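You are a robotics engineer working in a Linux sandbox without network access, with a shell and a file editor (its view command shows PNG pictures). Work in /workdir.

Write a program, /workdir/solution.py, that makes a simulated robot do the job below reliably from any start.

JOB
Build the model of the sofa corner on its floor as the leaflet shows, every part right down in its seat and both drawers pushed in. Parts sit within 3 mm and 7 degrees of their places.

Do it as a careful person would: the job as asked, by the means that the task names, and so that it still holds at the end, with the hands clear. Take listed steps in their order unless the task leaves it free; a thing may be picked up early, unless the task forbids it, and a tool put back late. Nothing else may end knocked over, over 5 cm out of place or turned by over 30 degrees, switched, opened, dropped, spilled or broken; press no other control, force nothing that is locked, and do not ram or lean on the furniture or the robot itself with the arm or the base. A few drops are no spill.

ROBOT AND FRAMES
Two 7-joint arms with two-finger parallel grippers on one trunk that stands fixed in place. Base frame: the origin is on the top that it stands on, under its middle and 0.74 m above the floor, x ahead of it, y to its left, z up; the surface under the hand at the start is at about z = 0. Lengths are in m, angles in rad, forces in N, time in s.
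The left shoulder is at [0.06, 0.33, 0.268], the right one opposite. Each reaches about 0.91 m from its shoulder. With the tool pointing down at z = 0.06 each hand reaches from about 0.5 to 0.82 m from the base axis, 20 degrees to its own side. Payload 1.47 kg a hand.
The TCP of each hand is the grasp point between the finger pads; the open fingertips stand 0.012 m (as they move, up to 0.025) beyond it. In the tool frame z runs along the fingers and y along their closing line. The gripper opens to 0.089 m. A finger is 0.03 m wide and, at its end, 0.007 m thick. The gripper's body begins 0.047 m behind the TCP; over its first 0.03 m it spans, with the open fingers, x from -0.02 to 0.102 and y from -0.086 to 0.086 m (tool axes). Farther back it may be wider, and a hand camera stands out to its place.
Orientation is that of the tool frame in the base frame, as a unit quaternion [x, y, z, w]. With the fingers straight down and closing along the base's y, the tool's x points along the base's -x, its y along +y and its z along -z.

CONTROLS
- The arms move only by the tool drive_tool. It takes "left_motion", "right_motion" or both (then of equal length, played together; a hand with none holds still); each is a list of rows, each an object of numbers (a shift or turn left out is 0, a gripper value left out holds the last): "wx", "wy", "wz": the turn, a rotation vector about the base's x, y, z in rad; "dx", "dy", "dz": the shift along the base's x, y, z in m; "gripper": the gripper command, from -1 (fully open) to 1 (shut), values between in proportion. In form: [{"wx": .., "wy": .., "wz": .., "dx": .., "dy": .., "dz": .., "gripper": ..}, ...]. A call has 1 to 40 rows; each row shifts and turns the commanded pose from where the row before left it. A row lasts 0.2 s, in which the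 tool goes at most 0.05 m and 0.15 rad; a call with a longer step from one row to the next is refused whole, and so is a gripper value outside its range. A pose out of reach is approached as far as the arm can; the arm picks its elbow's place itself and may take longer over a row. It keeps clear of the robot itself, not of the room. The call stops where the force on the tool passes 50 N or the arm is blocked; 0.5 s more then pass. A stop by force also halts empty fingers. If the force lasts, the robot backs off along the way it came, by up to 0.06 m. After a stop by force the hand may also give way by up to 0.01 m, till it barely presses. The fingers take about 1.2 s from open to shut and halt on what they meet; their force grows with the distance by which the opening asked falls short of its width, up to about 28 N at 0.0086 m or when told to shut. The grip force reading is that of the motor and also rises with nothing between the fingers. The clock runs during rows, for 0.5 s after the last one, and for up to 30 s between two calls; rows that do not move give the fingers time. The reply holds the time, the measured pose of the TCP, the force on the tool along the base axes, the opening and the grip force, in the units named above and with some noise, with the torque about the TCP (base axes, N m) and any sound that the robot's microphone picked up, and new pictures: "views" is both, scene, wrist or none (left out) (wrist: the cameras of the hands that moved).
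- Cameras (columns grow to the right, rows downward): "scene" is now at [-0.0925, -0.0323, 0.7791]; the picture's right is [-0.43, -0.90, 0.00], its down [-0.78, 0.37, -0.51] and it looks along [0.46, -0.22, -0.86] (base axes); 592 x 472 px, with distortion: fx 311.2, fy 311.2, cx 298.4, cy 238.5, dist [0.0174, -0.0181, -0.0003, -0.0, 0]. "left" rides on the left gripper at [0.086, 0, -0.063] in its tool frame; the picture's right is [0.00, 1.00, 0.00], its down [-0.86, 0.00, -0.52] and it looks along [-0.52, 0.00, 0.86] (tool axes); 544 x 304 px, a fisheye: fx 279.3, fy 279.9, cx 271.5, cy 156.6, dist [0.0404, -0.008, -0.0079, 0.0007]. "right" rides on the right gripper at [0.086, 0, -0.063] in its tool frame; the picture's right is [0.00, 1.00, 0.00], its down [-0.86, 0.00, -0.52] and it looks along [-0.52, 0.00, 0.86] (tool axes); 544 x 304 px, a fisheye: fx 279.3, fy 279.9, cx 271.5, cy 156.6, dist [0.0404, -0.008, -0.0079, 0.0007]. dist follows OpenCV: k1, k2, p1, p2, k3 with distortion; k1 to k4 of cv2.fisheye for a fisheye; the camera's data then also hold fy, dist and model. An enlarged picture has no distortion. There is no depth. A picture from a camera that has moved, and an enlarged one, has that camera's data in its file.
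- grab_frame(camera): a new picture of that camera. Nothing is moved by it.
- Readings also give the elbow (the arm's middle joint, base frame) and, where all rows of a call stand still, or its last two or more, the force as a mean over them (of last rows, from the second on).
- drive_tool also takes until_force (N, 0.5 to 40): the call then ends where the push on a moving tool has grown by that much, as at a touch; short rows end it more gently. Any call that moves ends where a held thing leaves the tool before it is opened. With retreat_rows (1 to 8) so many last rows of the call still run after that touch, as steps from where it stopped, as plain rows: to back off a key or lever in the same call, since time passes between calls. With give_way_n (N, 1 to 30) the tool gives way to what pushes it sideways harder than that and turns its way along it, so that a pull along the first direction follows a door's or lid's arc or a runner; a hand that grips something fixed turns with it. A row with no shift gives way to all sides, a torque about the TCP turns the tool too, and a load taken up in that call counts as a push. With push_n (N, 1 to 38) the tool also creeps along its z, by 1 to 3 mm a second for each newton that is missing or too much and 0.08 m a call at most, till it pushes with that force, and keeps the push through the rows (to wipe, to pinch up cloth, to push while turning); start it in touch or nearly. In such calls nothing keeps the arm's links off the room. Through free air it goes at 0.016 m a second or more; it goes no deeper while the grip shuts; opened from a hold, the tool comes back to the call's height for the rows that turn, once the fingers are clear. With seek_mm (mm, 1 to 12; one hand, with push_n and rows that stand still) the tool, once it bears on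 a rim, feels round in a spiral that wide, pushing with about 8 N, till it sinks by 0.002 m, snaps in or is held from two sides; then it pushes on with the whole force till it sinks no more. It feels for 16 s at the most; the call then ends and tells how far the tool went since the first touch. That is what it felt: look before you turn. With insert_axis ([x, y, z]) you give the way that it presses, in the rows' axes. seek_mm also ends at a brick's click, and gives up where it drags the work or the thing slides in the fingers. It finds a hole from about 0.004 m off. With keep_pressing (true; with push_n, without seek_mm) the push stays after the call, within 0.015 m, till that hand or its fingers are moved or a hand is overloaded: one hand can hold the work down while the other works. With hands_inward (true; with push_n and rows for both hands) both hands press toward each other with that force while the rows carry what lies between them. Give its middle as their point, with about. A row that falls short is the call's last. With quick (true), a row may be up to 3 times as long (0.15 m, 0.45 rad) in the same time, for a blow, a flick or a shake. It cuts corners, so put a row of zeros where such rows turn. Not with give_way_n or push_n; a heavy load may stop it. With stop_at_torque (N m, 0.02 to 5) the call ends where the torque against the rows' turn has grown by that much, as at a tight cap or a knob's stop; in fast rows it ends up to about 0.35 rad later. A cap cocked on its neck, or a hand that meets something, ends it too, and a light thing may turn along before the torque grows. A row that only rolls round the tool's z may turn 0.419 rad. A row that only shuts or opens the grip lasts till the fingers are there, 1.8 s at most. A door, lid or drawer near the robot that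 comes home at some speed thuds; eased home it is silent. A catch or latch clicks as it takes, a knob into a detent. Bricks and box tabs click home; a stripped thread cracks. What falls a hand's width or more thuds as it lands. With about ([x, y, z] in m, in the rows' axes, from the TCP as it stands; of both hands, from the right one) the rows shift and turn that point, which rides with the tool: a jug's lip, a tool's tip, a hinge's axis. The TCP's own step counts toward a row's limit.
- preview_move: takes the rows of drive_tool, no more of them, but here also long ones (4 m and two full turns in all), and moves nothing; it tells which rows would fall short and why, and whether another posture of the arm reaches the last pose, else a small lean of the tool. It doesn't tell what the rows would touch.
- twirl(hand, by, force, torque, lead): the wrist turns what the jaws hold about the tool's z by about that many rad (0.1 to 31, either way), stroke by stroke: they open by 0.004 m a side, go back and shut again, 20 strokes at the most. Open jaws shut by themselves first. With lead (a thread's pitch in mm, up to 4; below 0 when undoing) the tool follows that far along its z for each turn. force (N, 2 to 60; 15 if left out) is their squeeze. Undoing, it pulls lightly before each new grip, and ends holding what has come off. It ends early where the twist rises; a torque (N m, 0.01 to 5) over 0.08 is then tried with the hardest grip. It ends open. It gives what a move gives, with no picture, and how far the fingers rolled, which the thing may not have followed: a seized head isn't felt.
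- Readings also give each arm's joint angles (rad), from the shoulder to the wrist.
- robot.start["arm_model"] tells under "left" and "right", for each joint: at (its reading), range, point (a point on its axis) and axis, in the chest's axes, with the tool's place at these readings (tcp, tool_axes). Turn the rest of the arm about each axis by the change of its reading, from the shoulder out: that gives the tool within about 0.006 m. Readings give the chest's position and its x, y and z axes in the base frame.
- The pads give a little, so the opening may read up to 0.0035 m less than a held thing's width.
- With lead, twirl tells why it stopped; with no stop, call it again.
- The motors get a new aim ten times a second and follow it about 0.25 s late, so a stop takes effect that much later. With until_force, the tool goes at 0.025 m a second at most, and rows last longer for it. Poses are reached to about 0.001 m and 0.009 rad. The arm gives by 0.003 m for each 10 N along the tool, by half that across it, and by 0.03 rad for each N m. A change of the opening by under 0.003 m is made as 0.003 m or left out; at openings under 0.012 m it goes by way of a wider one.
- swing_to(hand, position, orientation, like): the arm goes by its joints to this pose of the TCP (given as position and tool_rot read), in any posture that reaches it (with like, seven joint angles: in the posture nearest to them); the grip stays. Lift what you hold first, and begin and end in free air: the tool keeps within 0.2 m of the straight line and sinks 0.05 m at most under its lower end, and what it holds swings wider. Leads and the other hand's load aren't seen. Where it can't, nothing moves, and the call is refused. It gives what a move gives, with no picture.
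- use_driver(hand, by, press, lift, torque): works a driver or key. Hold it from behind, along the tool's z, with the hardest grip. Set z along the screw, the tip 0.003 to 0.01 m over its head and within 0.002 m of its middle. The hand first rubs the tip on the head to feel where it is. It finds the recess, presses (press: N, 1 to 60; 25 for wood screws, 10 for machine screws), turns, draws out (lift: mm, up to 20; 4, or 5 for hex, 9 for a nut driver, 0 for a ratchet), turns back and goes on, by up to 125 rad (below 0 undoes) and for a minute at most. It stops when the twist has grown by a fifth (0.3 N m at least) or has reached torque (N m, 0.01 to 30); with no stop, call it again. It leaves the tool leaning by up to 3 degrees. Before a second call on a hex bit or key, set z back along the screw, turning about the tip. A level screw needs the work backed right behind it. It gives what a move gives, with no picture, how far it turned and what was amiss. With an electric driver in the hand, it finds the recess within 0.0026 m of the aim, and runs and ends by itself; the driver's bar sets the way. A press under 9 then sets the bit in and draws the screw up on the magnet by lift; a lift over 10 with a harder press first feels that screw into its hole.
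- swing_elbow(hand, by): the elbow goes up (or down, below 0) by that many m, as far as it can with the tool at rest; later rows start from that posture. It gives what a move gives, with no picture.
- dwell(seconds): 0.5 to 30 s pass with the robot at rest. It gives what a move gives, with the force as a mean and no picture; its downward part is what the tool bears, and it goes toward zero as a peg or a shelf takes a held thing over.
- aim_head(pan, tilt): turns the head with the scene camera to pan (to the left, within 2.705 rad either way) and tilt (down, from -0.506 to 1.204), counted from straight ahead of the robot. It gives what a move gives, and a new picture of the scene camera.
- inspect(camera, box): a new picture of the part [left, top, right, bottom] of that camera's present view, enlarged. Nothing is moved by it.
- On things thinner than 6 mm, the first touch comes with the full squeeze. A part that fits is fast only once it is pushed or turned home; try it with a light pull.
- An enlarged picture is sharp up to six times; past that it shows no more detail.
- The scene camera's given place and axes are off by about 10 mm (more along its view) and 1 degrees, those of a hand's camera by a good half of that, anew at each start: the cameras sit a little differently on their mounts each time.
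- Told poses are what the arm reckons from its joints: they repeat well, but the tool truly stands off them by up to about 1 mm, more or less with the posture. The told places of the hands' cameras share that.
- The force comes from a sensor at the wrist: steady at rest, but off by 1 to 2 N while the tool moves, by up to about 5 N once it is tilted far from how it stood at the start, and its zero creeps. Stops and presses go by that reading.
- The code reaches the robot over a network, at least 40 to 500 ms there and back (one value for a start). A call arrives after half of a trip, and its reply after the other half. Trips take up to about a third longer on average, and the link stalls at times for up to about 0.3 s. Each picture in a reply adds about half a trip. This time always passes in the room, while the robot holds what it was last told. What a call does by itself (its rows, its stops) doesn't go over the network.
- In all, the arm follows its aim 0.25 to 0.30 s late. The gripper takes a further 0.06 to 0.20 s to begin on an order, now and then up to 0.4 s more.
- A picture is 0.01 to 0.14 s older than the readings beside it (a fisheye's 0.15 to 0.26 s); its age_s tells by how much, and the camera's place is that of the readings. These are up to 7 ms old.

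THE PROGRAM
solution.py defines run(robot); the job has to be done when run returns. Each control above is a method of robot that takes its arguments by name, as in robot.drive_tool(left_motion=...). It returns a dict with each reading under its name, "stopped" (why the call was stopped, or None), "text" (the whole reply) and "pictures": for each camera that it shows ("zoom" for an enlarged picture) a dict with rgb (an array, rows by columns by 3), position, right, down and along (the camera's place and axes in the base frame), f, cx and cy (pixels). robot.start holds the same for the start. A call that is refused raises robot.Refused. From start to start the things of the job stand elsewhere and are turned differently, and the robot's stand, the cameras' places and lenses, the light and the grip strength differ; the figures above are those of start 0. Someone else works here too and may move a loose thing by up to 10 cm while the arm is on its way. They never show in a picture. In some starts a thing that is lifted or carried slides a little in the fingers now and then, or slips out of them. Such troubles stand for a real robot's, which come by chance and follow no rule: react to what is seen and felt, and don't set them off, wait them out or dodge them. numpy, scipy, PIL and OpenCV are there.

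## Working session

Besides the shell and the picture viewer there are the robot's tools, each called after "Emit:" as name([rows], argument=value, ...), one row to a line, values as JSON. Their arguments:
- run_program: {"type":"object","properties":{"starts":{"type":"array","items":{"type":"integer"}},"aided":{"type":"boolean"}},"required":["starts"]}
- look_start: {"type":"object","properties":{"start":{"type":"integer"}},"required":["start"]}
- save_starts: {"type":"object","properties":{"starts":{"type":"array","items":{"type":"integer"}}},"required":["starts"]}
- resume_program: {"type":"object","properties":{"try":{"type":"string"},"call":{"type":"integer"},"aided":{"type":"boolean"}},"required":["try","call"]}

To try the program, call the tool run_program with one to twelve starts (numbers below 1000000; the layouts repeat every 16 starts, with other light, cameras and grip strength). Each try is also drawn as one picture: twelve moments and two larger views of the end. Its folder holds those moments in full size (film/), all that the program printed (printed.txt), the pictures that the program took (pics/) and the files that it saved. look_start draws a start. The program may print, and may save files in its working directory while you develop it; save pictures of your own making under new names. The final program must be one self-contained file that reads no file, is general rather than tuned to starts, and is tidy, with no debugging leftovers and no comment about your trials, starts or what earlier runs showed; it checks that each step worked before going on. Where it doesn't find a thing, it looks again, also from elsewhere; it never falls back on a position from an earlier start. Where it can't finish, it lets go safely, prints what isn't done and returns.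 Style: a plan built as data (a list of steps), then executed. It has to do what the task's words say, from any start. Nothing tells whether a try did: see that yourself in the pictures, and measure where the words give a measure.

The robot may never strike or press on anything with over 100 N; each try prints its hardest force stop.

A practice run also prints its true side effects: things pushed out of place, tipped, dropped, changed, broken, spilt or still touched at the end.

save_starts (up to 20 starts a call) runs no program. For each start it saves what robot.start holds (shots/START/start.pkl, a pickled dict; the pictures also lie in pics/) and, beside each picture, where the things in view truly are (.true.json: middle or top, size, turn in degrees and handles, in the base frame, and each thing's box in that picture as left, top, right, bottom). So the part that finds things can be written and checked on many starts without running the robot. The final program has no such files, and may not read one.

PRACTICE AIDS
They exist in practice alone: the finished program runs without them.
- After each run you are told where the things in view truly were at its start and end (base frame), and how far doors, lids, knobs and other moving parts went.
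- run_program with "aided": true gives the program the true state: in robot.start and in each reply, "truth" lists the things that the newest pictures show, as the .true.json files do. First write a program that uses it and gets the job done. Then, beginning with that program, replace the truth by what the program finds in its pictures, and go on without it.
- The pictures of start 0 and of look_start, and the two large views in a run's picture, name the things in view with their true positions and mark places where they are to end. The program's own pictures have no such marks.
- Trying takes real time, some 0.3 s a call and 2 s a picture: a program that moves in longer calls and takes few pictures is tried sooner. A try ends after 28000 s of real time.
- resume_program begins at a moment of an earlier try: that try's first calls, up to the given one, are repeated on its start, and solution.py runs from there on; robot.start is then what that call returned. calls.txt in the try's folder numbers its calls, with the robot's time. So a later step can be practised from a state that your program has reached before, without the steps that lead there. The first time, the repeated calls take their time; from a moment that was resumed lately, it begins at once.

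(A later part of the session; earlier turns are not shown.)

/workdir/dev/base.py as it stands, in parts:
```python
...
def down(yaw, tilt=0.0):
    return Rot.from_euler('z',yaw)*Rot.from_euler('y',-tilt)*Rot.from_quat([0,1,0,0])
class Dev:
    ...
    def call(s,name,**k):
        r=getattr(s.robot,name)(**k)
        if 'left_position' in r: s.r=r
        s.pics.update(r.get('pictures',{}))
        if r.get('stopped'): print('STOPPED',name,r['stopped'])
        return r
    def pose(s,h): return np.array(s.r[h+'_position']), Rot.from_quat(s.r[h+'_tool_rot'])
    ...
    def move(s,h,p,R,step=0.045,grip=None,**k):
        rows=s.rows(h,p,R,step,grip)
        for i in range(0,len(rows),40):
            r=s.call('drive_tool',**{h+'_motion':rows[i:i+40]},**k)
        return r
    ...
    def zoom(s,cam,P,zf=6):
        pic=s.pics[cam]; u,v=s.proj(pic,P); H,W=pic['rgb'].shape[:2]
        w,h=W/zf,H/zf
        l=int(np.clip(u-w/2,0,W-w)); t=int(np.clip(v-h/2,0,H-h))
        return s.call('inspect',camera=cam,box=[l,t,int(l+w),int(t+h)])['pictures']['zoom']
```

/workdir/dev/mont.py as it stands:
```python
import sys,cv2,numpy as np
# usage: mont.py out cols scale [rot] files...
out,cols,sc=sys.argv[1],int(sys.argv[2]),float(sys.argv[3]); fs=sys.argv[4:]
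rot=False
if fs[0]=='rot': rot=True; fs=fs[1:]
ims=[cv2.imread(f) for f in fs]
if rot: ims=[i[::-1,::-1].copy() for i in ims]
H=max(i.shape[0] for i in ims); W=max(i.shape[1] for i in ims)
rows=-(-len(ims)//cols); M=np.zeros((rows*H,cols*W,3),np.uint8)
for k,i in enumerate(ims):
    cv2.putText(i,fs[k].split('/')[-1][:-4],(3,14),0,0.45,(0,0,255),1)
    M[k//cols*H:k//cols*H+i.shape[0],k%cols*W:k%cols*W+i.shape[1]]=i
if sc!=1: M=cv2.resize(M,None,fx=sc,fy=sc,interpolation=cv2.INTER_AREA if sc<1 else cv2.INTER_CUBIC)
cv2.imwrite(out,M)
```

View /workdir/pics/m.png

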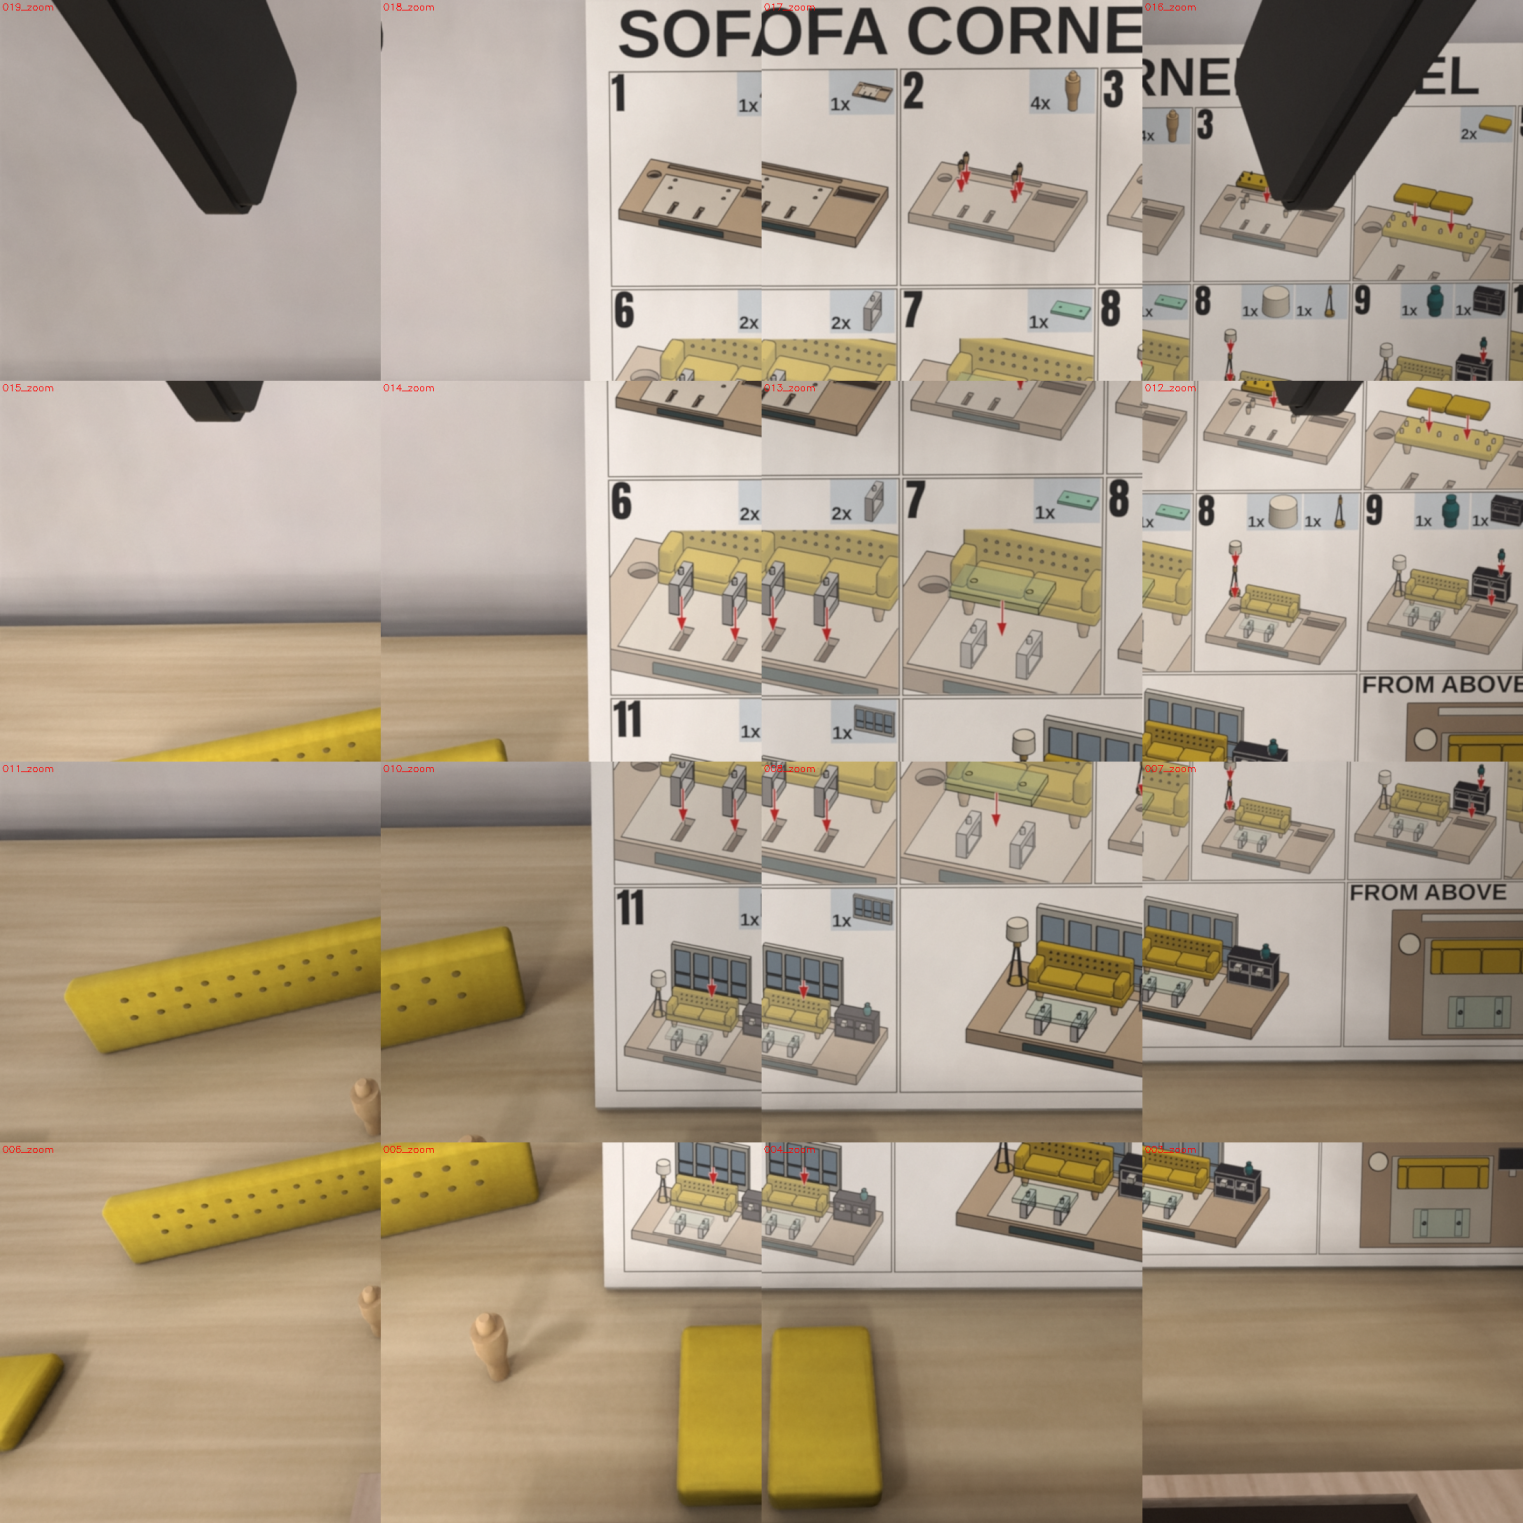

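View /workdir/pics/m2.png

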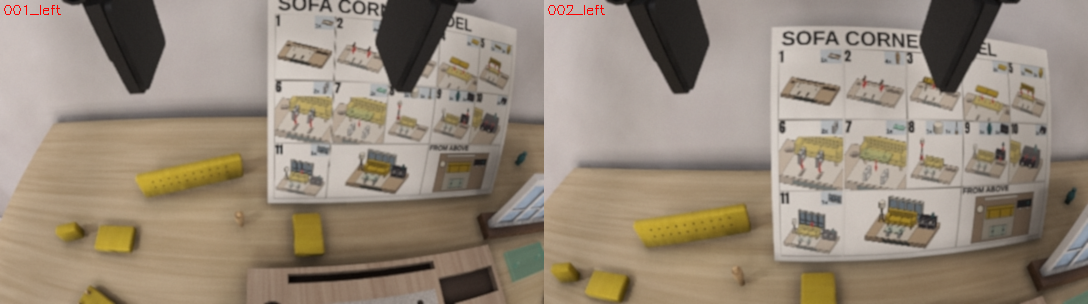

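```bash
cd /workdir && cat dev/base.py > solution.py; cat >> solution.py <<'EOF'
def show(r):
    print('--',[ (x['name'][6:],x['centre'],x['yaw'],x['size'],{k:v for k,v in x.items() if k not in('name','centre','yaw','size','tilt','foot_top_z')}) for x in r.get('truth',[]) if x['name'][6:] not in ('sofa leg','seat pad','armrest','sofa back','sofa base','table trestle','table top','lamp stand','lampshade','sideboard')], len(r.get('truth',[])))
def run(robot):
    d=Dev(robot)
    d.move('left',[0.40,0.45,0.35],down(-0.3))
    r=d.move('right',[0.44,-0.10,0.28],down(0,0.45),views='wrist'); show(r)
    for t in (90,150):
        for l in (130,190,250):
            r=d.call('inspect',camera='right',box=[l,t,l+70,t+70]); 
    show(r)
    r=d.move('right',[0.33,-0.0,0.17],down(0,-0.3),views='wrist'); show(r)
    d.zoom('right',[0.3,0.0,0.02],2); d.zoom('right',[0.36,0.05,0.02],5); d.zoom('right',[0.36,-0.13,0.02],5); d.zoom('right',[0.36,0.13,0.02],5); d.zoom('right',[0.24,0.0,0.02],5)
    r=d.move('right',[0.36,-0.33,0.25],down(0,0),views='wrist'); show(r)
    r=d.call('grab_frame',camera='right'); show(r)
    r=d.call('grab_frame',camera='left'); show(r)
    r=d.call('grab_frame',camera='scene'); show(r)
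    print(d.r['text'])
    r=d.call('aim_head',pan=-0.6,tilt=0.95); show(r)
    r=d.call('aim_head',pan=-1.5,tilt=0.95); show(r)
EOF
```

```text
(no output)
```

Emit:
run_program(starts=[7], aided=true)

```text
start 7: the program ran to its end; ended at 20 s after 20 calls; force stops 0; side effects: none; picture: runs/006_start7/film.png
truly, at the start (base frame, m): model sofa leg middle [0.132, 0.116, 0.02], turned -154.0 degrees; model sofa leg middle [0.066, 0.191, 0.02], turned -37.0 degrees; model sofa leg middle [0.361, 0.408, 0.02], turned 96.0 degrees; model sofa leg middle [0.291, 0.448, 0.02], turned -87.0 degrees; model sofa base middle [0.312, 0.247, 0.012], turned -105.0 degrees; model seat pad middle [0.472, 0.45, 0.007], turned -102.0 degrees; model armrest middle [0.23, 0.389, 0.016], turned 135.0 degrees; model seat pad middle [0.464, 0.115, 0.007], turned 88.0 degrees; model armrest middle [0.361, 0.475, 0.016], turned 30.0 degrees; model sofa back middle [0.541, 0.295, 0.025], turned -142.0 degrees; model table trestle middle [0.128, -0.142, 0.025], turned -92.0 degrees; model table trestle middle [0.185, -0.335, 0.025], turned -69.0 degrees; model table top middle [0.307, -0.302, 0.005], turned -83.0 degrees; model lamp stand middle [0.1, -0.427, 0.056], turned -54.0 degrees; model lampshade middle [0.254, -0.481, 0.014], turned -132.0 degrees; model sideboard middle [0.394, -0.325, 0.039], turned -100.0 degrees
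truly, at the end (base frame, m): model sofa leg middle [0.132, 0.116, 0.02], turned -154.0 degrees; model sofa leg middle [0.066, 0.191, 0.02], turned -37.0 degrees; model sofa leg middle [0.361, 0.408, 0.02], turned 96.0 degrees; model sofa leg middle [0.291, 0.448, 0.02], turned -87.0 degrees; model sofa base middle [0.312, 0.247, 0.012], turned -105.0 degrees; model seat pad middle [0.472, 0.45, 0.007], turned -102.0 degrees; model armrest middle [0.23, 0.389, 0.016], turned 135.0 degrees; model seat pad middle [0.464, 0.115, 0.007], turned 88.0 degrees; model armrest middle [0.361, 0.475, 0.016], turned 30.0 degrees; model sofa back middle [0.541, 0.295, 0.025], turned -142.0 degrees; model table trestle middle [0.128, -0.142, 0.025], turned -92.0 degrees; model table trestle middle [0.185, -0.335, 0.025], turned -69.0 degrees; model table top middle [0.307, -0.302, 0.005], turned -83.0 degrees; model lamp stand middle [0.1, -0.427, 0.056], turned -54.0 degrees; model lampshade middle [0.254, -0.481, 0.014], turned -132.0 degrees; model sideboard middle [0.394, -0.325, 0.039], turned -100.0 degrees
-- [('drawer', [0.349, -0.449, 0.01], -81.0, [0.043, 0.048, 0.02], {})] 16
-- [('drawer', [0.349, -0.449, 0.01], -81.0, [0.043, 0.048, 0.02], {})] 16
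-- [] 16
-- [] 16
-- [] 16
-- [] 16
-- [] 16
time_s: 14.2
left_position: [0.4004, 0.4496, 0.3493]
left_tool_rot: [0.149, 0.989, -0.001, 0.0]
left_ft_force: [-0.2, 0.0, -0.1]
left_ft_torque: [-0.01, -0.03, 0.0]
left_finger_gap: 0.0887
left_grip_force: 0.1
left_joint angles: [1.182, -0.963, -0.887, 2.014, -0.709, 1.796, -3.06]
left_elbow: [0.0131, 0.5497, 0.463]
right_position: [0.3591, -0.3298, 0.2503]
right_tool_rot: [0.004, 1.0, 0.001, 0.002]
right_ft_force: [0.0, -0.1, -0.1]
right_ft_torque: [0.03, 0.01, 0.01]
right_finger_gap: 0.0887
right_grip_force: 0.1
right_joint angles: [1.018, -0.916, -0.757, 2.484, -0.583, 1.438, -2.553]
right_elbow: [-0.019, -0.5269, 0.4771]
right joints allow a turn about the tool's z of: [6.283, -1.222]
chest position: [0.0, 0.0002, 0.268]
chest axes: [[1.0, -0.0001, 0.0], [0.0001, 1.0, 0.0], [0.0, 0.0, 1.0]]
head pan, tilt: [-0.058, 1.082]
-- [] 16
-- [] 16
```

```bash
cd /workdir && R=runs/006_start7/pics; ls $R | grep png | tr '\n' ' '; python3 dev/mont.py pics/m.png 3 0.8 rot $R/007_zoom.png $R/006_zoom.png $R/005_zoom.png $R/004_zoom.png $R/003_zoom.png $R/002_zoom.png; python3 dev/mont.py pics/m2.png 3 0.9 rot $R/008_right.png $R/009_zoom.png $R/01[0-3]_zoom.png
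```

```text
000_left.png 000_right.png 000_scene.png 002_right.png 003_zoom.png 004_zoom.png 005_zoom.png 007_zoom.png 008_zoom.png 009_zoom.png 010_right.png 011_zoom.png 012_zoom.png 013_zoom.png 015_zoom.png 016_zoom.png 017_right.png 018_right.png 019_left.png 020_scene.png 021_scene.png 022_scene.png [ WARN:0@0.018] global loadsave.cpp:275 findDecoder imread_('runs/006_start7/pics/006_zoom.png'): can't open/read file: check file path/integrity
[ WARN:0@0.042] global loadsave.cpp:275 findDecoder imread_('runs/006_start7/pics/002_zoom.png'): can't open/read file: check file path/integrity
Traceback (most recent call last):
  File "/workdir/dev/mont.py", line 7, in <module>
    if rot: ims=[i[::-1,::-1].copy() for i in ims]
                 ~^^^^^^^^^^^
TypeError: 'NoneType' object is not subscriptable
[ WARN:0@0.007] global loadsave.cpp:275 findDecoder imread_('runs/006_start7/pics/008_right.png'): can't open/read file: check file path/integrity
Traceback (most recent call last):
  File "/workdir/dev/mont.py", line 7, in <module>
    if rot: ims=[i[::-1,::-1].copy() for i in ims]
                 ~^^^^^^^^^^^
TypeError: 'NoneType' object is not subscriptable
```

View /workdir/pics/m.png

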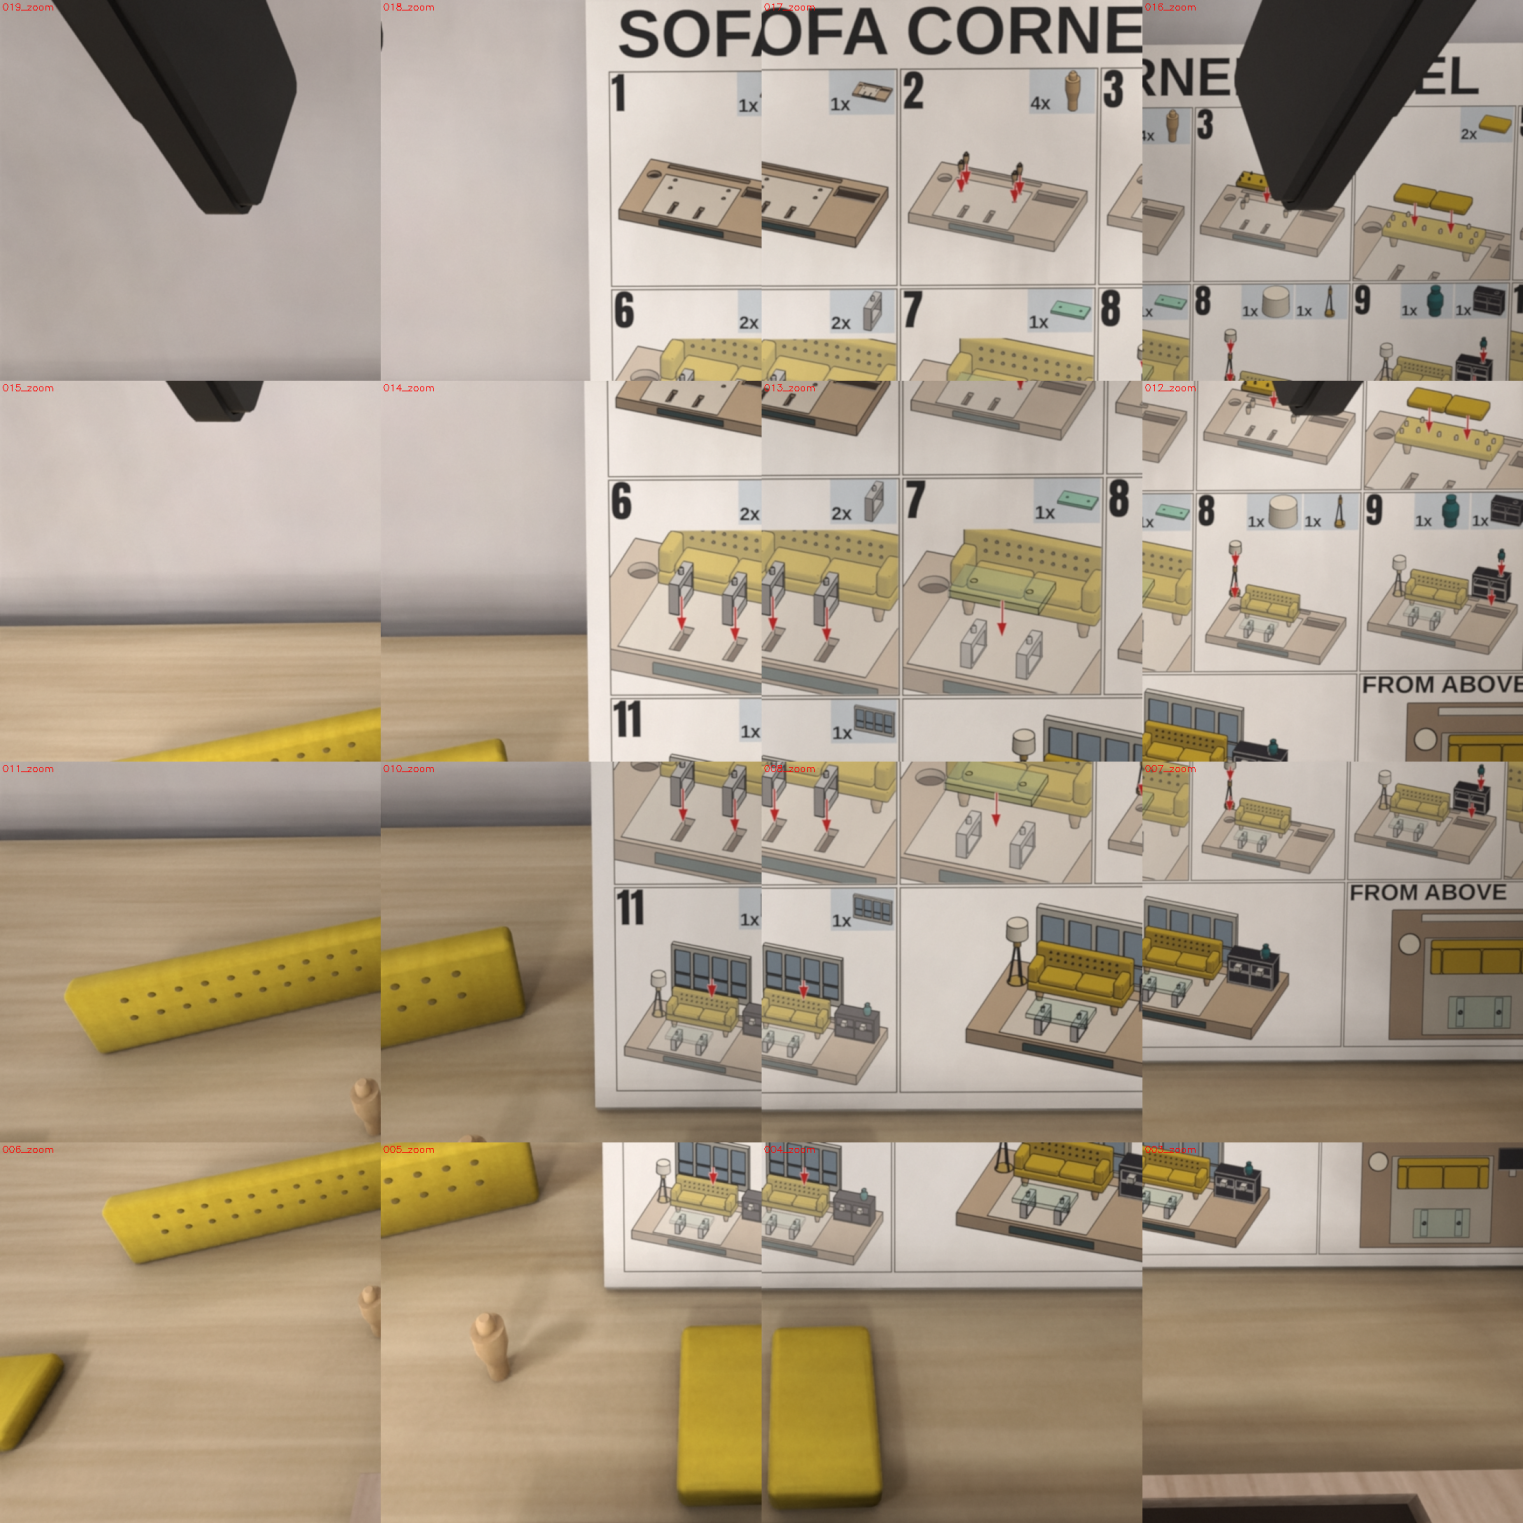

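View /workdir/pics/m2.png

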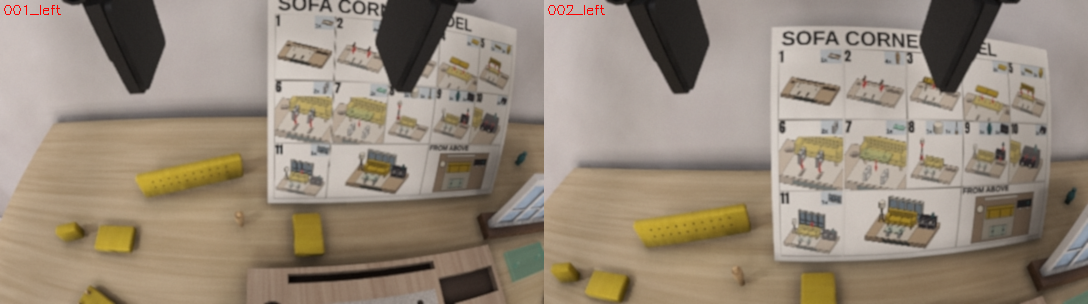

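```bash
cd /workdir && R=runs/006_start7/pics; python3 dev/mont.py pics/m.png 3 0.75 rot $R/009_zoom.png $R/008_zoom.png $R/007_zoom.png $R/005_zoom.png $R/004_zoom.png $R/003_zoom.png && python3 dev/mont.py pics/m2.png 3 0.8 rot $R/010_right.png $R/011_zoom.png $R/01[2356]_zoom.png
```

```text
(no output)
```

View /workdir/pics/m.png

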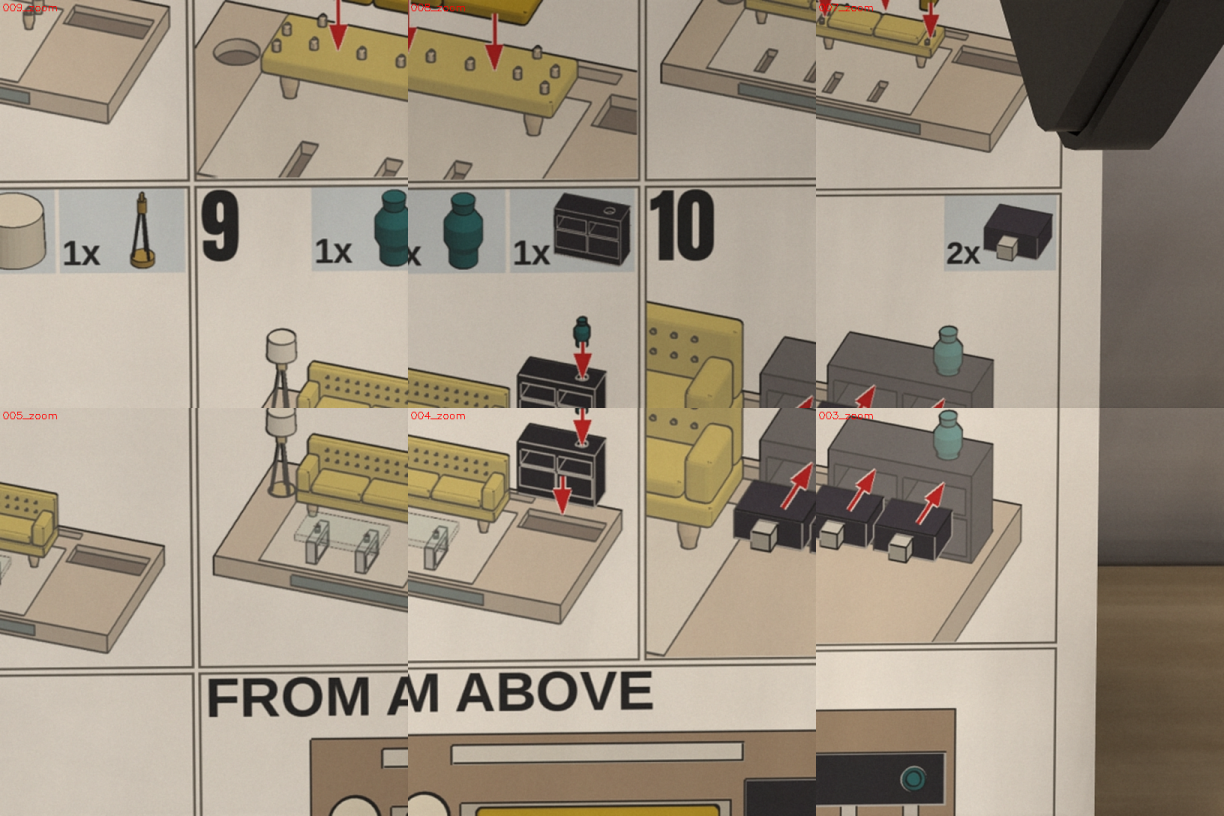

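View /workdir/pics/m2.png

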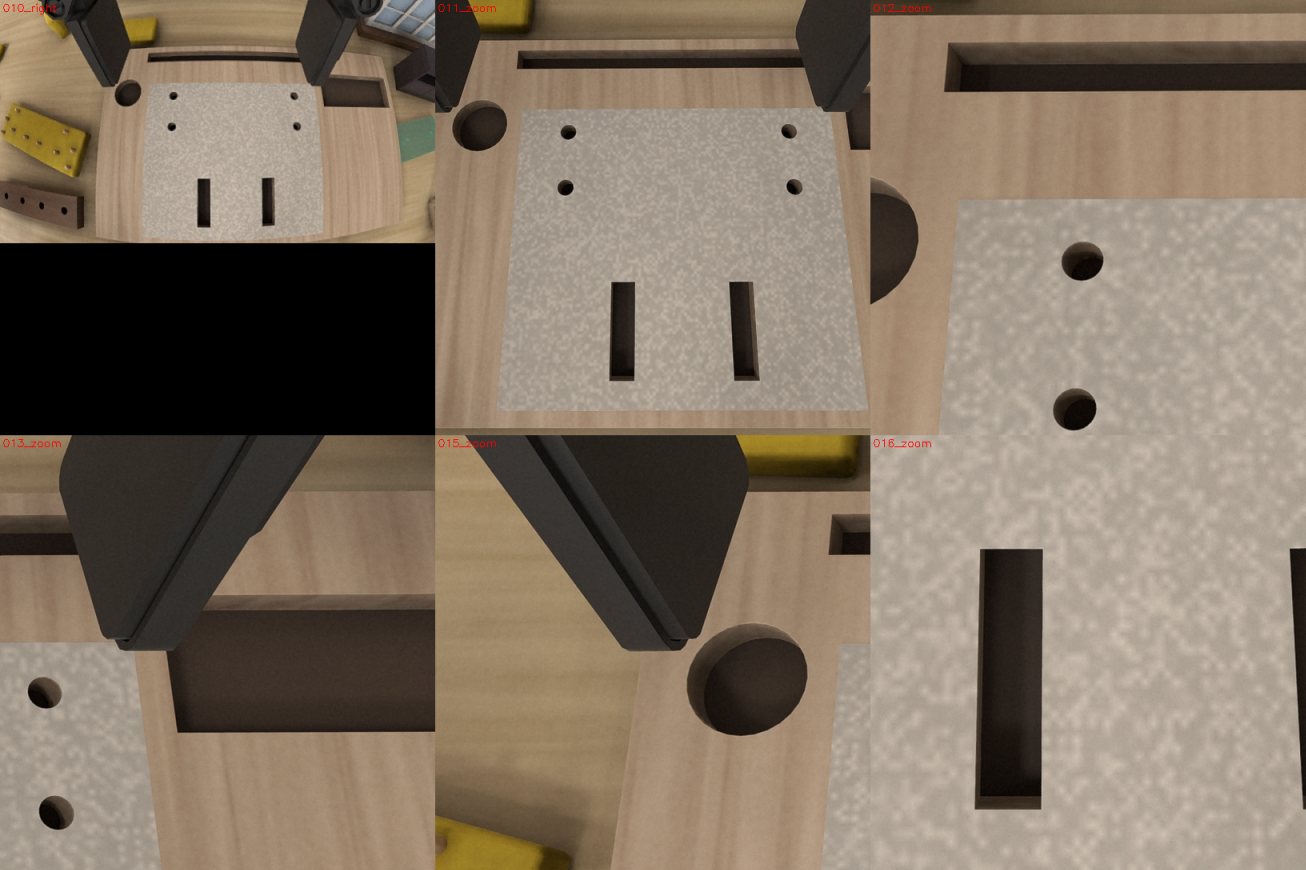

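```bash
cd /workdir
cat > dev/kin.py <<'EOF'
import numpy as np
from scipy.spatial.transform import Rotation as Rot
def skew(a): return np.array([[0,-a[2],a[1]],[a[2],0,-a[0]],[-a[1],a[0],0]])
class Chain:
    def __init__(s,model,chest):
        s.q0=np.array(model['at']); s.lim=np.array(model['range']); s.p=np.array(model['point'])+chest
        s.a=np.array(model['axis']); s.a/=np.linalg.norm(s.a,axis=1)[:,None]
        s.tcp=np.array(model['tcp'])+chest; s.R=Rot.from_matrix(np.array(model['tool_axes']).T).as_matrix()
        s.K=np.array([skew(a) for a in s.a]); s.K2=s.K@s.K
    def fk(s,q):
        q=np.atleast_2d(q); n=len(q); R=np.tile(np.eye(3),(n,1,1)); t=np.zeros((n,3)); P=np.empty((n,7,3)); A=np.empty((n,7,3))
        d=q-s.q0; sn,cs=np.sin(d),1-np.cos(d)
        for i in range(7):
            P[:,i]=R@s.p[i]+t; A[:,i]=R@s.a[i]
            R=R@(np.eye(3)+sn[:,i,None,None]*s.K[i]+cs[:,i,None,None]*s.K2[i]); t=P[:,i]-R@s.p[i]
        return R@s.tcp+t,R@s.R,P,A
    def ik(s,p,R,q,iters=60,margin=0.06):
        q=np.array(np.atleast_2d(q),float)
        for it in range(iters):
            tp,tR,P,A=s.fk(q)
            e=np.c_[p-tp,0.25*Rot.from_matrix(R@tR.transpose(0,2,1)).as_rotvec()]
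            J=np.concatenate([np.cross(A,tp[:,None]-P),0.25*A],2).transpose(0,2,1)
            dq=(J.transpose(0,2,1)@np.linalg.solve(J@J.transpose(0,2,1)+4e-4*np.eye(6),e[...,None]))[...,0]
            dq/=np.maximum(1,np.abs(dq).max(1)/0.4)[:,None]
            q=np.clip(q+dq,s.lim[:,0]+margin,s.lim[:,1]-margin)
        return q,np.linalg.norm(e,axis=1)
EOF
python3 - <<'EOF'
import sys; sys.path.insert(0,'dev')
from kin import *; import pickle
np.set_printoptions(precision=4,suppress=True,linewidth=150)
for st in (0,4):
  d=pickle.load(open(f'shots/{st}/start.pkl','rb'))
  for h in ('left','right'):
    c=Chain(d['arm_model'][h],np.array(d['chest position']))
    tp,R,P,A=c.fk(np.zeros(7)); print(h,tp,R,P,A,c.lim.T,sep='\n') if st==0 else print(tp,R)
for st in range(16):
  d=pickle.load(open(f'shots/{st}/start.pkl','rb')); print(st,d['left_joint angles'],d['right_joint angles'])
EOF
```

```text
left
[[-0.0409  0.3298  1.1503]]
[[[-1.     -0.0001  0.0002]
  [ 0.0001 -1.     -0.    ]
  [ 0.0002 -0.      1.    ]]]
[[[ 0.0599  0.3299  0.268 ]
  [ 0.0599  0.3299  0.268 ]
  [ 0.0599  0.3299  0.5611]
  [ 0.1124  0.3299  0.561 ]
  [ 0.0349  0.3299  0.9035]
  [ 0.0349  0.3299  0.9035]
  [-0.041   0.3298  1.0005]]]
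[[[ 0.      0.     -1.    ]
  [ 0.      1.      0.    ]
  [-0.0001  0.     -1.    ]
  [ 0.0001  1.      0.0001]
  [-0.0001  0.     -1.    ]
  [ 0.0002  1.     -0.    ]
  [-0.0002  0.     -1.    ]]]
[[-3.0543 -2.0246 -3.0543 -0.0524 -3.0543 -1.6581 -3.0543]
 [ 3.0543  2.0595  3.0543  3.1591  3.0543  3.1067  3.0543]]
right
[[-0.0413 -0.3301  1.1503]]
[[[-1.      0.     -0.0001]
  [-0.     -1.      0.0001]
  [-0.0001  0.0001  1.    ]]]
[[[ 0.0599 -0.3301  0.268 ]
  [ 0.0599 -0.3301  0.268 ]
  [ 0.0599 -0.3301  0.5611]
  [ 0.1124 -0.3301  0.561 ]
  [ 0.0348 -0.3301  0.9034]
  [ 0.0348 -0.3301  0.9034]
  [-0.0413 -0.3301  1.0005]]]
[[[ 0.      0.      1.    ]
  [-0.0001  1.      0.    ]
  [-0.      0.      1.    ]
  [-0.      1.     -0.0001]
  [-0.0001  0.0001  1.    ]
  [-0.      1.     -0.0001]
  [-0.0001  0.0001  1.    ]]]
[[-3.0543 -2.0246 -3.0543 -0.0524 -3.0543 -1.6581 -3.0543]
 [ 3.0543  2.0595  3.0543  3.1591  3.0543  3.1067  3.0543]]
[[-0.041   0.3299  1.1504]] [[[-1.      0.0002  0.    ]
  [-0.0002 -1.      0.    ]
  [ 0.      0.      1.    ]]]
[[-0.041  -0.3301  1.1504]] [[[-1.     -0.      0.    ]
  [ 0.     -1.      0.0001]
  [ 0.      0.0001  1.    ]]]
0 [0.78, 0.089, 0.086, 1.792, -0.007, 1.262, -2.274] [-1.487, -0.265, -0.056, 2.114, -0.016, 1.293, 1.606]
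1 [0.553, 0.154, 0.15, 1.684, -0.024, 1.306, -2.433] [1.81, -0.607, -1.463, 1.789, -0.609, 1.452, -2.688]
2 [0.764, 0.056, 0.084, 1.703, -0.005, 1.382, -2.29] [-1.489, -0.251, -0.056, 2.211, -0.016, 1.182, 1.606]
3 [0.653, -0.386, -0.271, 2.133, -0.103, 1.384, -2.721] [1.077, -0.426, -0.407, 2.126, -0.166, 1.412, -2.414]
4 [1.442, -0.777, -0.791, 2.124, -0.522, 1.613, -2.349] [0.621, -0.182, 0.066, 2.019, 0.014, 1.306, -2.457]
5 [0.536, 0.155, 0.173, 1.552, -0.026, 1.44, -2.431] [-1.531, -0.262, -0.017, 2.147, -0.005, 1.257, 1.595]
6 [0.445, 0.171, 0.281, 1.478, -0.047, 1.499, -2.416] [-1.466, -0.26, -0.035, 1.946, -0.009, 1.456, 1.642]
7 [0.668, -0.351, -0.279, 2.215, -0.099, 1.267, -2.707] [1.417, -0.497, -0.852, 2.142, -0.377, 1.36, -2.429]
8 [0.48, 0.154, 0.229, 1.695, -0.037, 1.297, -2.426] [-1.445, -0.264, -0.038, 2.131, -0.01, 1.274, 1.663]
9 [0.531, 0.204, 0.208, 1.716, -0.045, 1.227, -2.395] [-1.539, -0.267, -0.01, 2.079, -0.002, 1.332, 1.595]
10 [0.651, 0.199, 0.08, 1.623, -0.016, 1.321, -2.407] [-1.562, -0.264, 0.012, 2.14, 0.003, 1.264, 1.588]
11 [0.525, 0.236, 0.243, 1.663, -0.059, 1.248, -2.361] [-1.511, -0.244, -0.035, 2.232, -0.009, 1.154, 1.599]
12 [1.061, -0.367, -0.389, 2.136, -0.138, 1.351, -2.414] [1.059, -0.438, -0.394, 2.119, -0.166, 1.431, -2.421]
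13 [0.833, -0.253, -0.159, 2.068, -0.042, 1.325, -2.452] [-1.532, 0.82, 1.868, 1.998, -0.775, 1.48, -2.594]
14 [0.813, 0.346, 0.005, 1.494, -0.002, 1.3, -2.323] [-1.531, -0.26, -0.017, 1.946, -0.003, 1.456, 1.595]
15 [0.408, 0.086, 0.239, 1.84, -0.021, 1.218, -2.485] [-1.197, -0.166, 0.894, 1.873, 0.129, 1.374, 2.805]
```

```bash
cd /workdir && cat >> dev/base.py <<'EOF'
    def setup(s):
        s.ch={h:Chain(s.robot.start['arm_model'][h],np.array(s.robot.start['chest position'])) for h in('left','right')}
    def swing(s,h,p,R):
        c=s.ch[h]; q0=np.array(s.r[h+'_joint angles']); rng=np.random.default_rng(0)
        seeds=np.vstack([q0,q0+rng.normal(size=(30,7))*0.8])
        q,e=c.ik(np.array(p),R.as_matrix(),seeds); ok=e<1e-3
        if not ok.any(): print('no ik',p); return False
        q=q[ok]; P=c.fk(q)[2]; cost=np.abs(q-q0).sum(1)*0.2+np.abs(q[:,4])-5*P[:,3,2]
        for k in np.argsort(cost)[:3]:
            try:
                s.call('swing_to',hand=h,position=list(map(float,p)),orientation=list(map(float,R.as_quat())),like=list(map(float,q[k]))); return True
            except s.robot.Refused as ex: print('refused',p,ex)
        return False
    def view(s,h,T,yaw,tilt=0,D=0.2,zf=4,high=0.27,tag=''):
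        R=down(yaw,tilt); C=np.array(T)-D*R.apply([-0.52,0,0.854]); p=C-R.apply([0.086,0,-0.063])
        p0,R0=s.pose(h)
        if p0[2]<high-0.01: s.move(h,[p0[0],p0[1],high],R0)
        if not s.swing(h,[p[0],p[1],max(high,p[2])],R): return
        s.move(h,p,R); r=s.call('drive_tool',**{h+'_motion':[{}]},views='wrist')
        z=s.zoom(h,T,zf); s.n+=1
        pickle.dump(dict(hand=h,T=T,full=r['pictures'][h],zoom=z,p=r[h+'_position'],q=r[h+'_tool_rot'],j=r[h+'_joint angles']),open(f'v{s.n:02d}_{tag}.pkl','wb'))
EOF
cat dev/kin.py dev/base.py > solution.py; cat >> solution.py <<'EOF'
def run(robot):
    d=Dev(robot); d.setup(); r=np.radians
    d.move('left',[0.40,0.45,0.35],down(-0.3))
    for T,yaw,tilt in [([0.30,0.05,0.02],0,-0.4),([0.3,0.05,0.02],r(90),-0.3),([0.3,0.05,0.02],r(170),-0.3),([0.3,0.05,0.02],r(45),0.1)]:
        d.view('right',T,yaw,tilt,0.27,1.5,tag='floor')
    for name,T,vs in [('trestle',[0.153,-0.095,0.025],[(r(105),0.3),(r(15),0.3),(r(60),-0.3)]),
                      ('top',[0.069,-0.144,0.005],[(r(180),0.0),(r(135),0.3)]),
                      ('stand',[0.234,-0.205,0.056],[(r(0),0.4),(r(90),0.4),(r(170),0.0)]),
                      ('shade',[0.361,-0.447,0.014],[(r(0),0.4),(r(-90),-0.3)]),
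                      ('side',[0.477,-0.032,0.039],[(r(0),0.1),(r(60),0.3)]),
                      ('vase',[0.35,-0.16,0.02],[(r(0),0.3),(r(90),-0.2)]),
                      ('drawer',[0.38,-0.3,0.01],[(r(0),0.3),(r(90),0.0),(r(-90),0.2)]),
                      ('window',[0.48,-0.31,0.08],[(r(0),0.2),(r(-45),0.2)]),
                      ]:
        for yaw,tilt in vs: d.view('right',T,yaw,tilt,{'stand':0.25,'window':0.3,'drawer':0.24}.get(name,0.21),{'stand':3,'window':1.5,'drawer':2.2,'side':2.5,'top':3}.get(name,5),tag=name)
    d.move('right',[0.36,-0.40,0.35],d.pose('right')[1])
    for name,T,vs in [('leg',[0.425,0.297,0.02],[(0,0.5),(r(-90),0.0)]),
                      ('base',[0.318,0.351,0.012],[(r(-13),-0.4),(r(-13),0.4),(r(-103),0.3)]),
                      ('pad',[0.133,0.204,0.007],[(r(-151),0.3),(r(-61),0.3)]),
                      ('arm',[0.473,0.117,0.016],[(r(-20),0.4),(r(-110),0.4),(r(-60),-0.3)]),
                      ('back',[0.508,0.452,0.025],[(0,0.4),(r(88),0.3),(r(170),0)]),
                      ]:
        for yaw,tilt in vs: d.view('left',T,yaw,tilt,0.2,{'base':2,'back':2}.get(name,5),tag=name)
    for T,yaw,tilt in [([0.30,0.05,0.02],0,-0.4),([0.3,0.05,0.02],r(-90),-0.3),([0.3,0.05,0.02],r(-170),-0.3),([0.3,0.05,0.02],r(-45),0.1)]:
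        d.view('left',T,yaw,tilt,0.27,1.5,tag='floor')
EOF
```

```text
(no output)
```

Emit:
run_program(starts=[4], aided=true)

```text
start 4: the program ran to its end; ended at 298 s after 198 calls; force stops 0; side effects: none; picture: runs/007_start4/film.png
truly, at the start (base frame, m): model sofa leg middle [0.425, 0.297, 0.02], turned 161.0 degrees; model sofa leg middle [0.332, 0.465, 0.02], turned -76.0 degrees; model sofa leg middle [0.435, 0.361, 0.02], turned -34.0 degrees; model sofa leg middle [0.161, 0.322, 0.02], turned -122.0 degrees; model sofa base middle [0.318, 0.351, 0.012], turned -103.0 degrees; model seat pad middle [0.206, 0.516, 0.007], turned 77.0 degrees; model armrest middle [0.29, 0.507, 0.016], turned 122.0 degrees; model seat pad middle [0.133, 0.204, 0.007], turned -151.0 degrees; model armrest middle [0.473, 0.117, 0.016], turned 160.0 degrees; model sofa back middle [0.508, 0.452, 0.025], turned 88.0 degrees; model table trestle middle [0.153, -0.095, 0.025], turned -75.0 degrees; model table trestle middle [0.208, -0.25, 0.025], turned -94.0 degrees; model table top middle [0.069, -0.144, 0.005], turned 99.0 degrees; model lamp stand middle [0.234, -0.205, 0.056], turned -166.0 degrees; model lampshade middle [0.361, -0.447, 0.014], turned -4.0 degrees; model sideboard middle [0.477, -0.032, 0.039], turned 89.0 degrees
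truly, at the end (base frame, m): model sofa leg middle [0.425, 0.297, 0.02], turned 161.0 degrees; model sofa leg middle [0.332, 0.465, 0.02], turned -76.0 degrees; model sofa leg middle [0.435, 0.361, 0.02], turned -34.0 degrees; model sofa leg middle [0.161, 0.322, 0.02], turned -122.0 degrees; model sofa base middle [0.318, 0.351, 0.012], turned -103.0 degrees; model seat pad middle [0.133, 0.204, 0.007], turned -151.0 degrees; model armrest middle [0.473, 0.117, 0.016], turned 160.0 degrees; model sofa back middle [0.508, 0.452, 0.025], turned 88.0 degrees; model table trestle middle [0.153, -0.095, 0.025], turned -75.0 degrees; model table trestle middle [0.208, -0.25, 0.025], turned -94.0 degrees; model table top middle [0.069, -0.144, 0.005], turned 99.0 degrees; model lamp stand middle [0.234, -0.205, 0.056], turned -166.0 degrees; model lampshade middle [0.361, -0.447, 0.014], turned -4.0 degrees; model sideboard middle [0.477, -0.032, 0.039], turned 89.0 degrees; model drawer middle [0.391, -0.261, 0.01], turned -114.0 degrees; model drawer middle [0.347, -0.361, 0.01], turned -71.0 degrees
refused [np.float64(0.10921856820883201), np.float64(0.2469028386399971), 0.27] it found no way there; nothing moved
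refused [np.float64(0.10921856820883201), np.float64(0.2469028386399971), 0.27] it found no way there; nothing moved
refused [np.float64(0.10921856820883201), np.float64(0.2469028386399971), 0.27] it found no way there; nothing moved
```

```bash
cd /workdir; ls runs/007_start4; tail -3 runs/007_start4/calls.txt
```

```text
calls.txt
film
film.png
pics
printed.txt
solution.py
v01_floor.pkl
v02_floor.pkl
v03_floor.pkl
v04_floor.pkl
v05_trestle.pkl
v06_trestle.pkl
v07_trestle.pkl
v08_top.pkl
v09_top.pkl
v10_stand.pkl
v11_stand.pkl
v12_stand.pkl
v13_shade.pkl
v14_shade.pkl
v15_side.pkl
v16_side.pkl
v17_vase.pkl
v18_vase.pkl
v19_drawer.pkl
v20_drawer.pkl
v21_drawer.pkl
v22_window.pkl
v23_window.pkl
v24_leg.pkl
v25_leg.pkl
v26_base.pkl
v27_base.pkl
v28_base.pkl
v29_pad.pkl
v30_arm.pkl
v31_arm.pkl
v32_arm.pkl
v33_back.pkl
v34_back.pkl
v35_back.pkl
v36_floor.pkl
v37_floor.pkl
v38_floor.pkl
v39_floor.pkl
193 296.8 s drive_tool
194 297.7 s drive_tool
195 298.0 s inspect
```

```bash
cd /workdir && cat > dev/pm.py <<'EOF'
import sys,cv2,numpy as np,pickle
out,cols,sc,key=sys.argv[1],int(sys.argv[2]),float(sys.argv[3]),sys.argv[4]; fs=sys.argv[5:]
ims=[pickle.load(open(f,'rb'))[key]['rgb'][::-1,::-1,::-1].copy() for f in fs]
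H=max(i.shape[0] for i in ims); W=max(i.shape[1] for i in ims)
rows=-(-len(ims)//cols); M=np.zeros((rows*H,cols*W,3),np.uint8)
for k,i in enumerate(ims):
    cv2.putText(i,fs[k].split('/')[-1][:-4],(3,20),0,0.7,(0,0,255),2)
    M[k//cols*H:k//cols*H+i.shape[0],k%cols*W:k%cols*W+i.shape[1]]=i
if sc!=1: M=cv2.resize(M,None,fx=sc,fy=sc,interpolation=cv2.INTER_AREA)
cv2.imwrite(out,M)
EOF
R=runs/007_start4; python3 dev/pm.py pics/m.png 4 0.65 zoom $R/v0[5-9]* $R/v1[0-6]*; python3 dev/pm.py pics/m2.png 4 0.65 zoom $R/v1[7-9]* $R/v2[0-8]*
```

```text
(no output)
```

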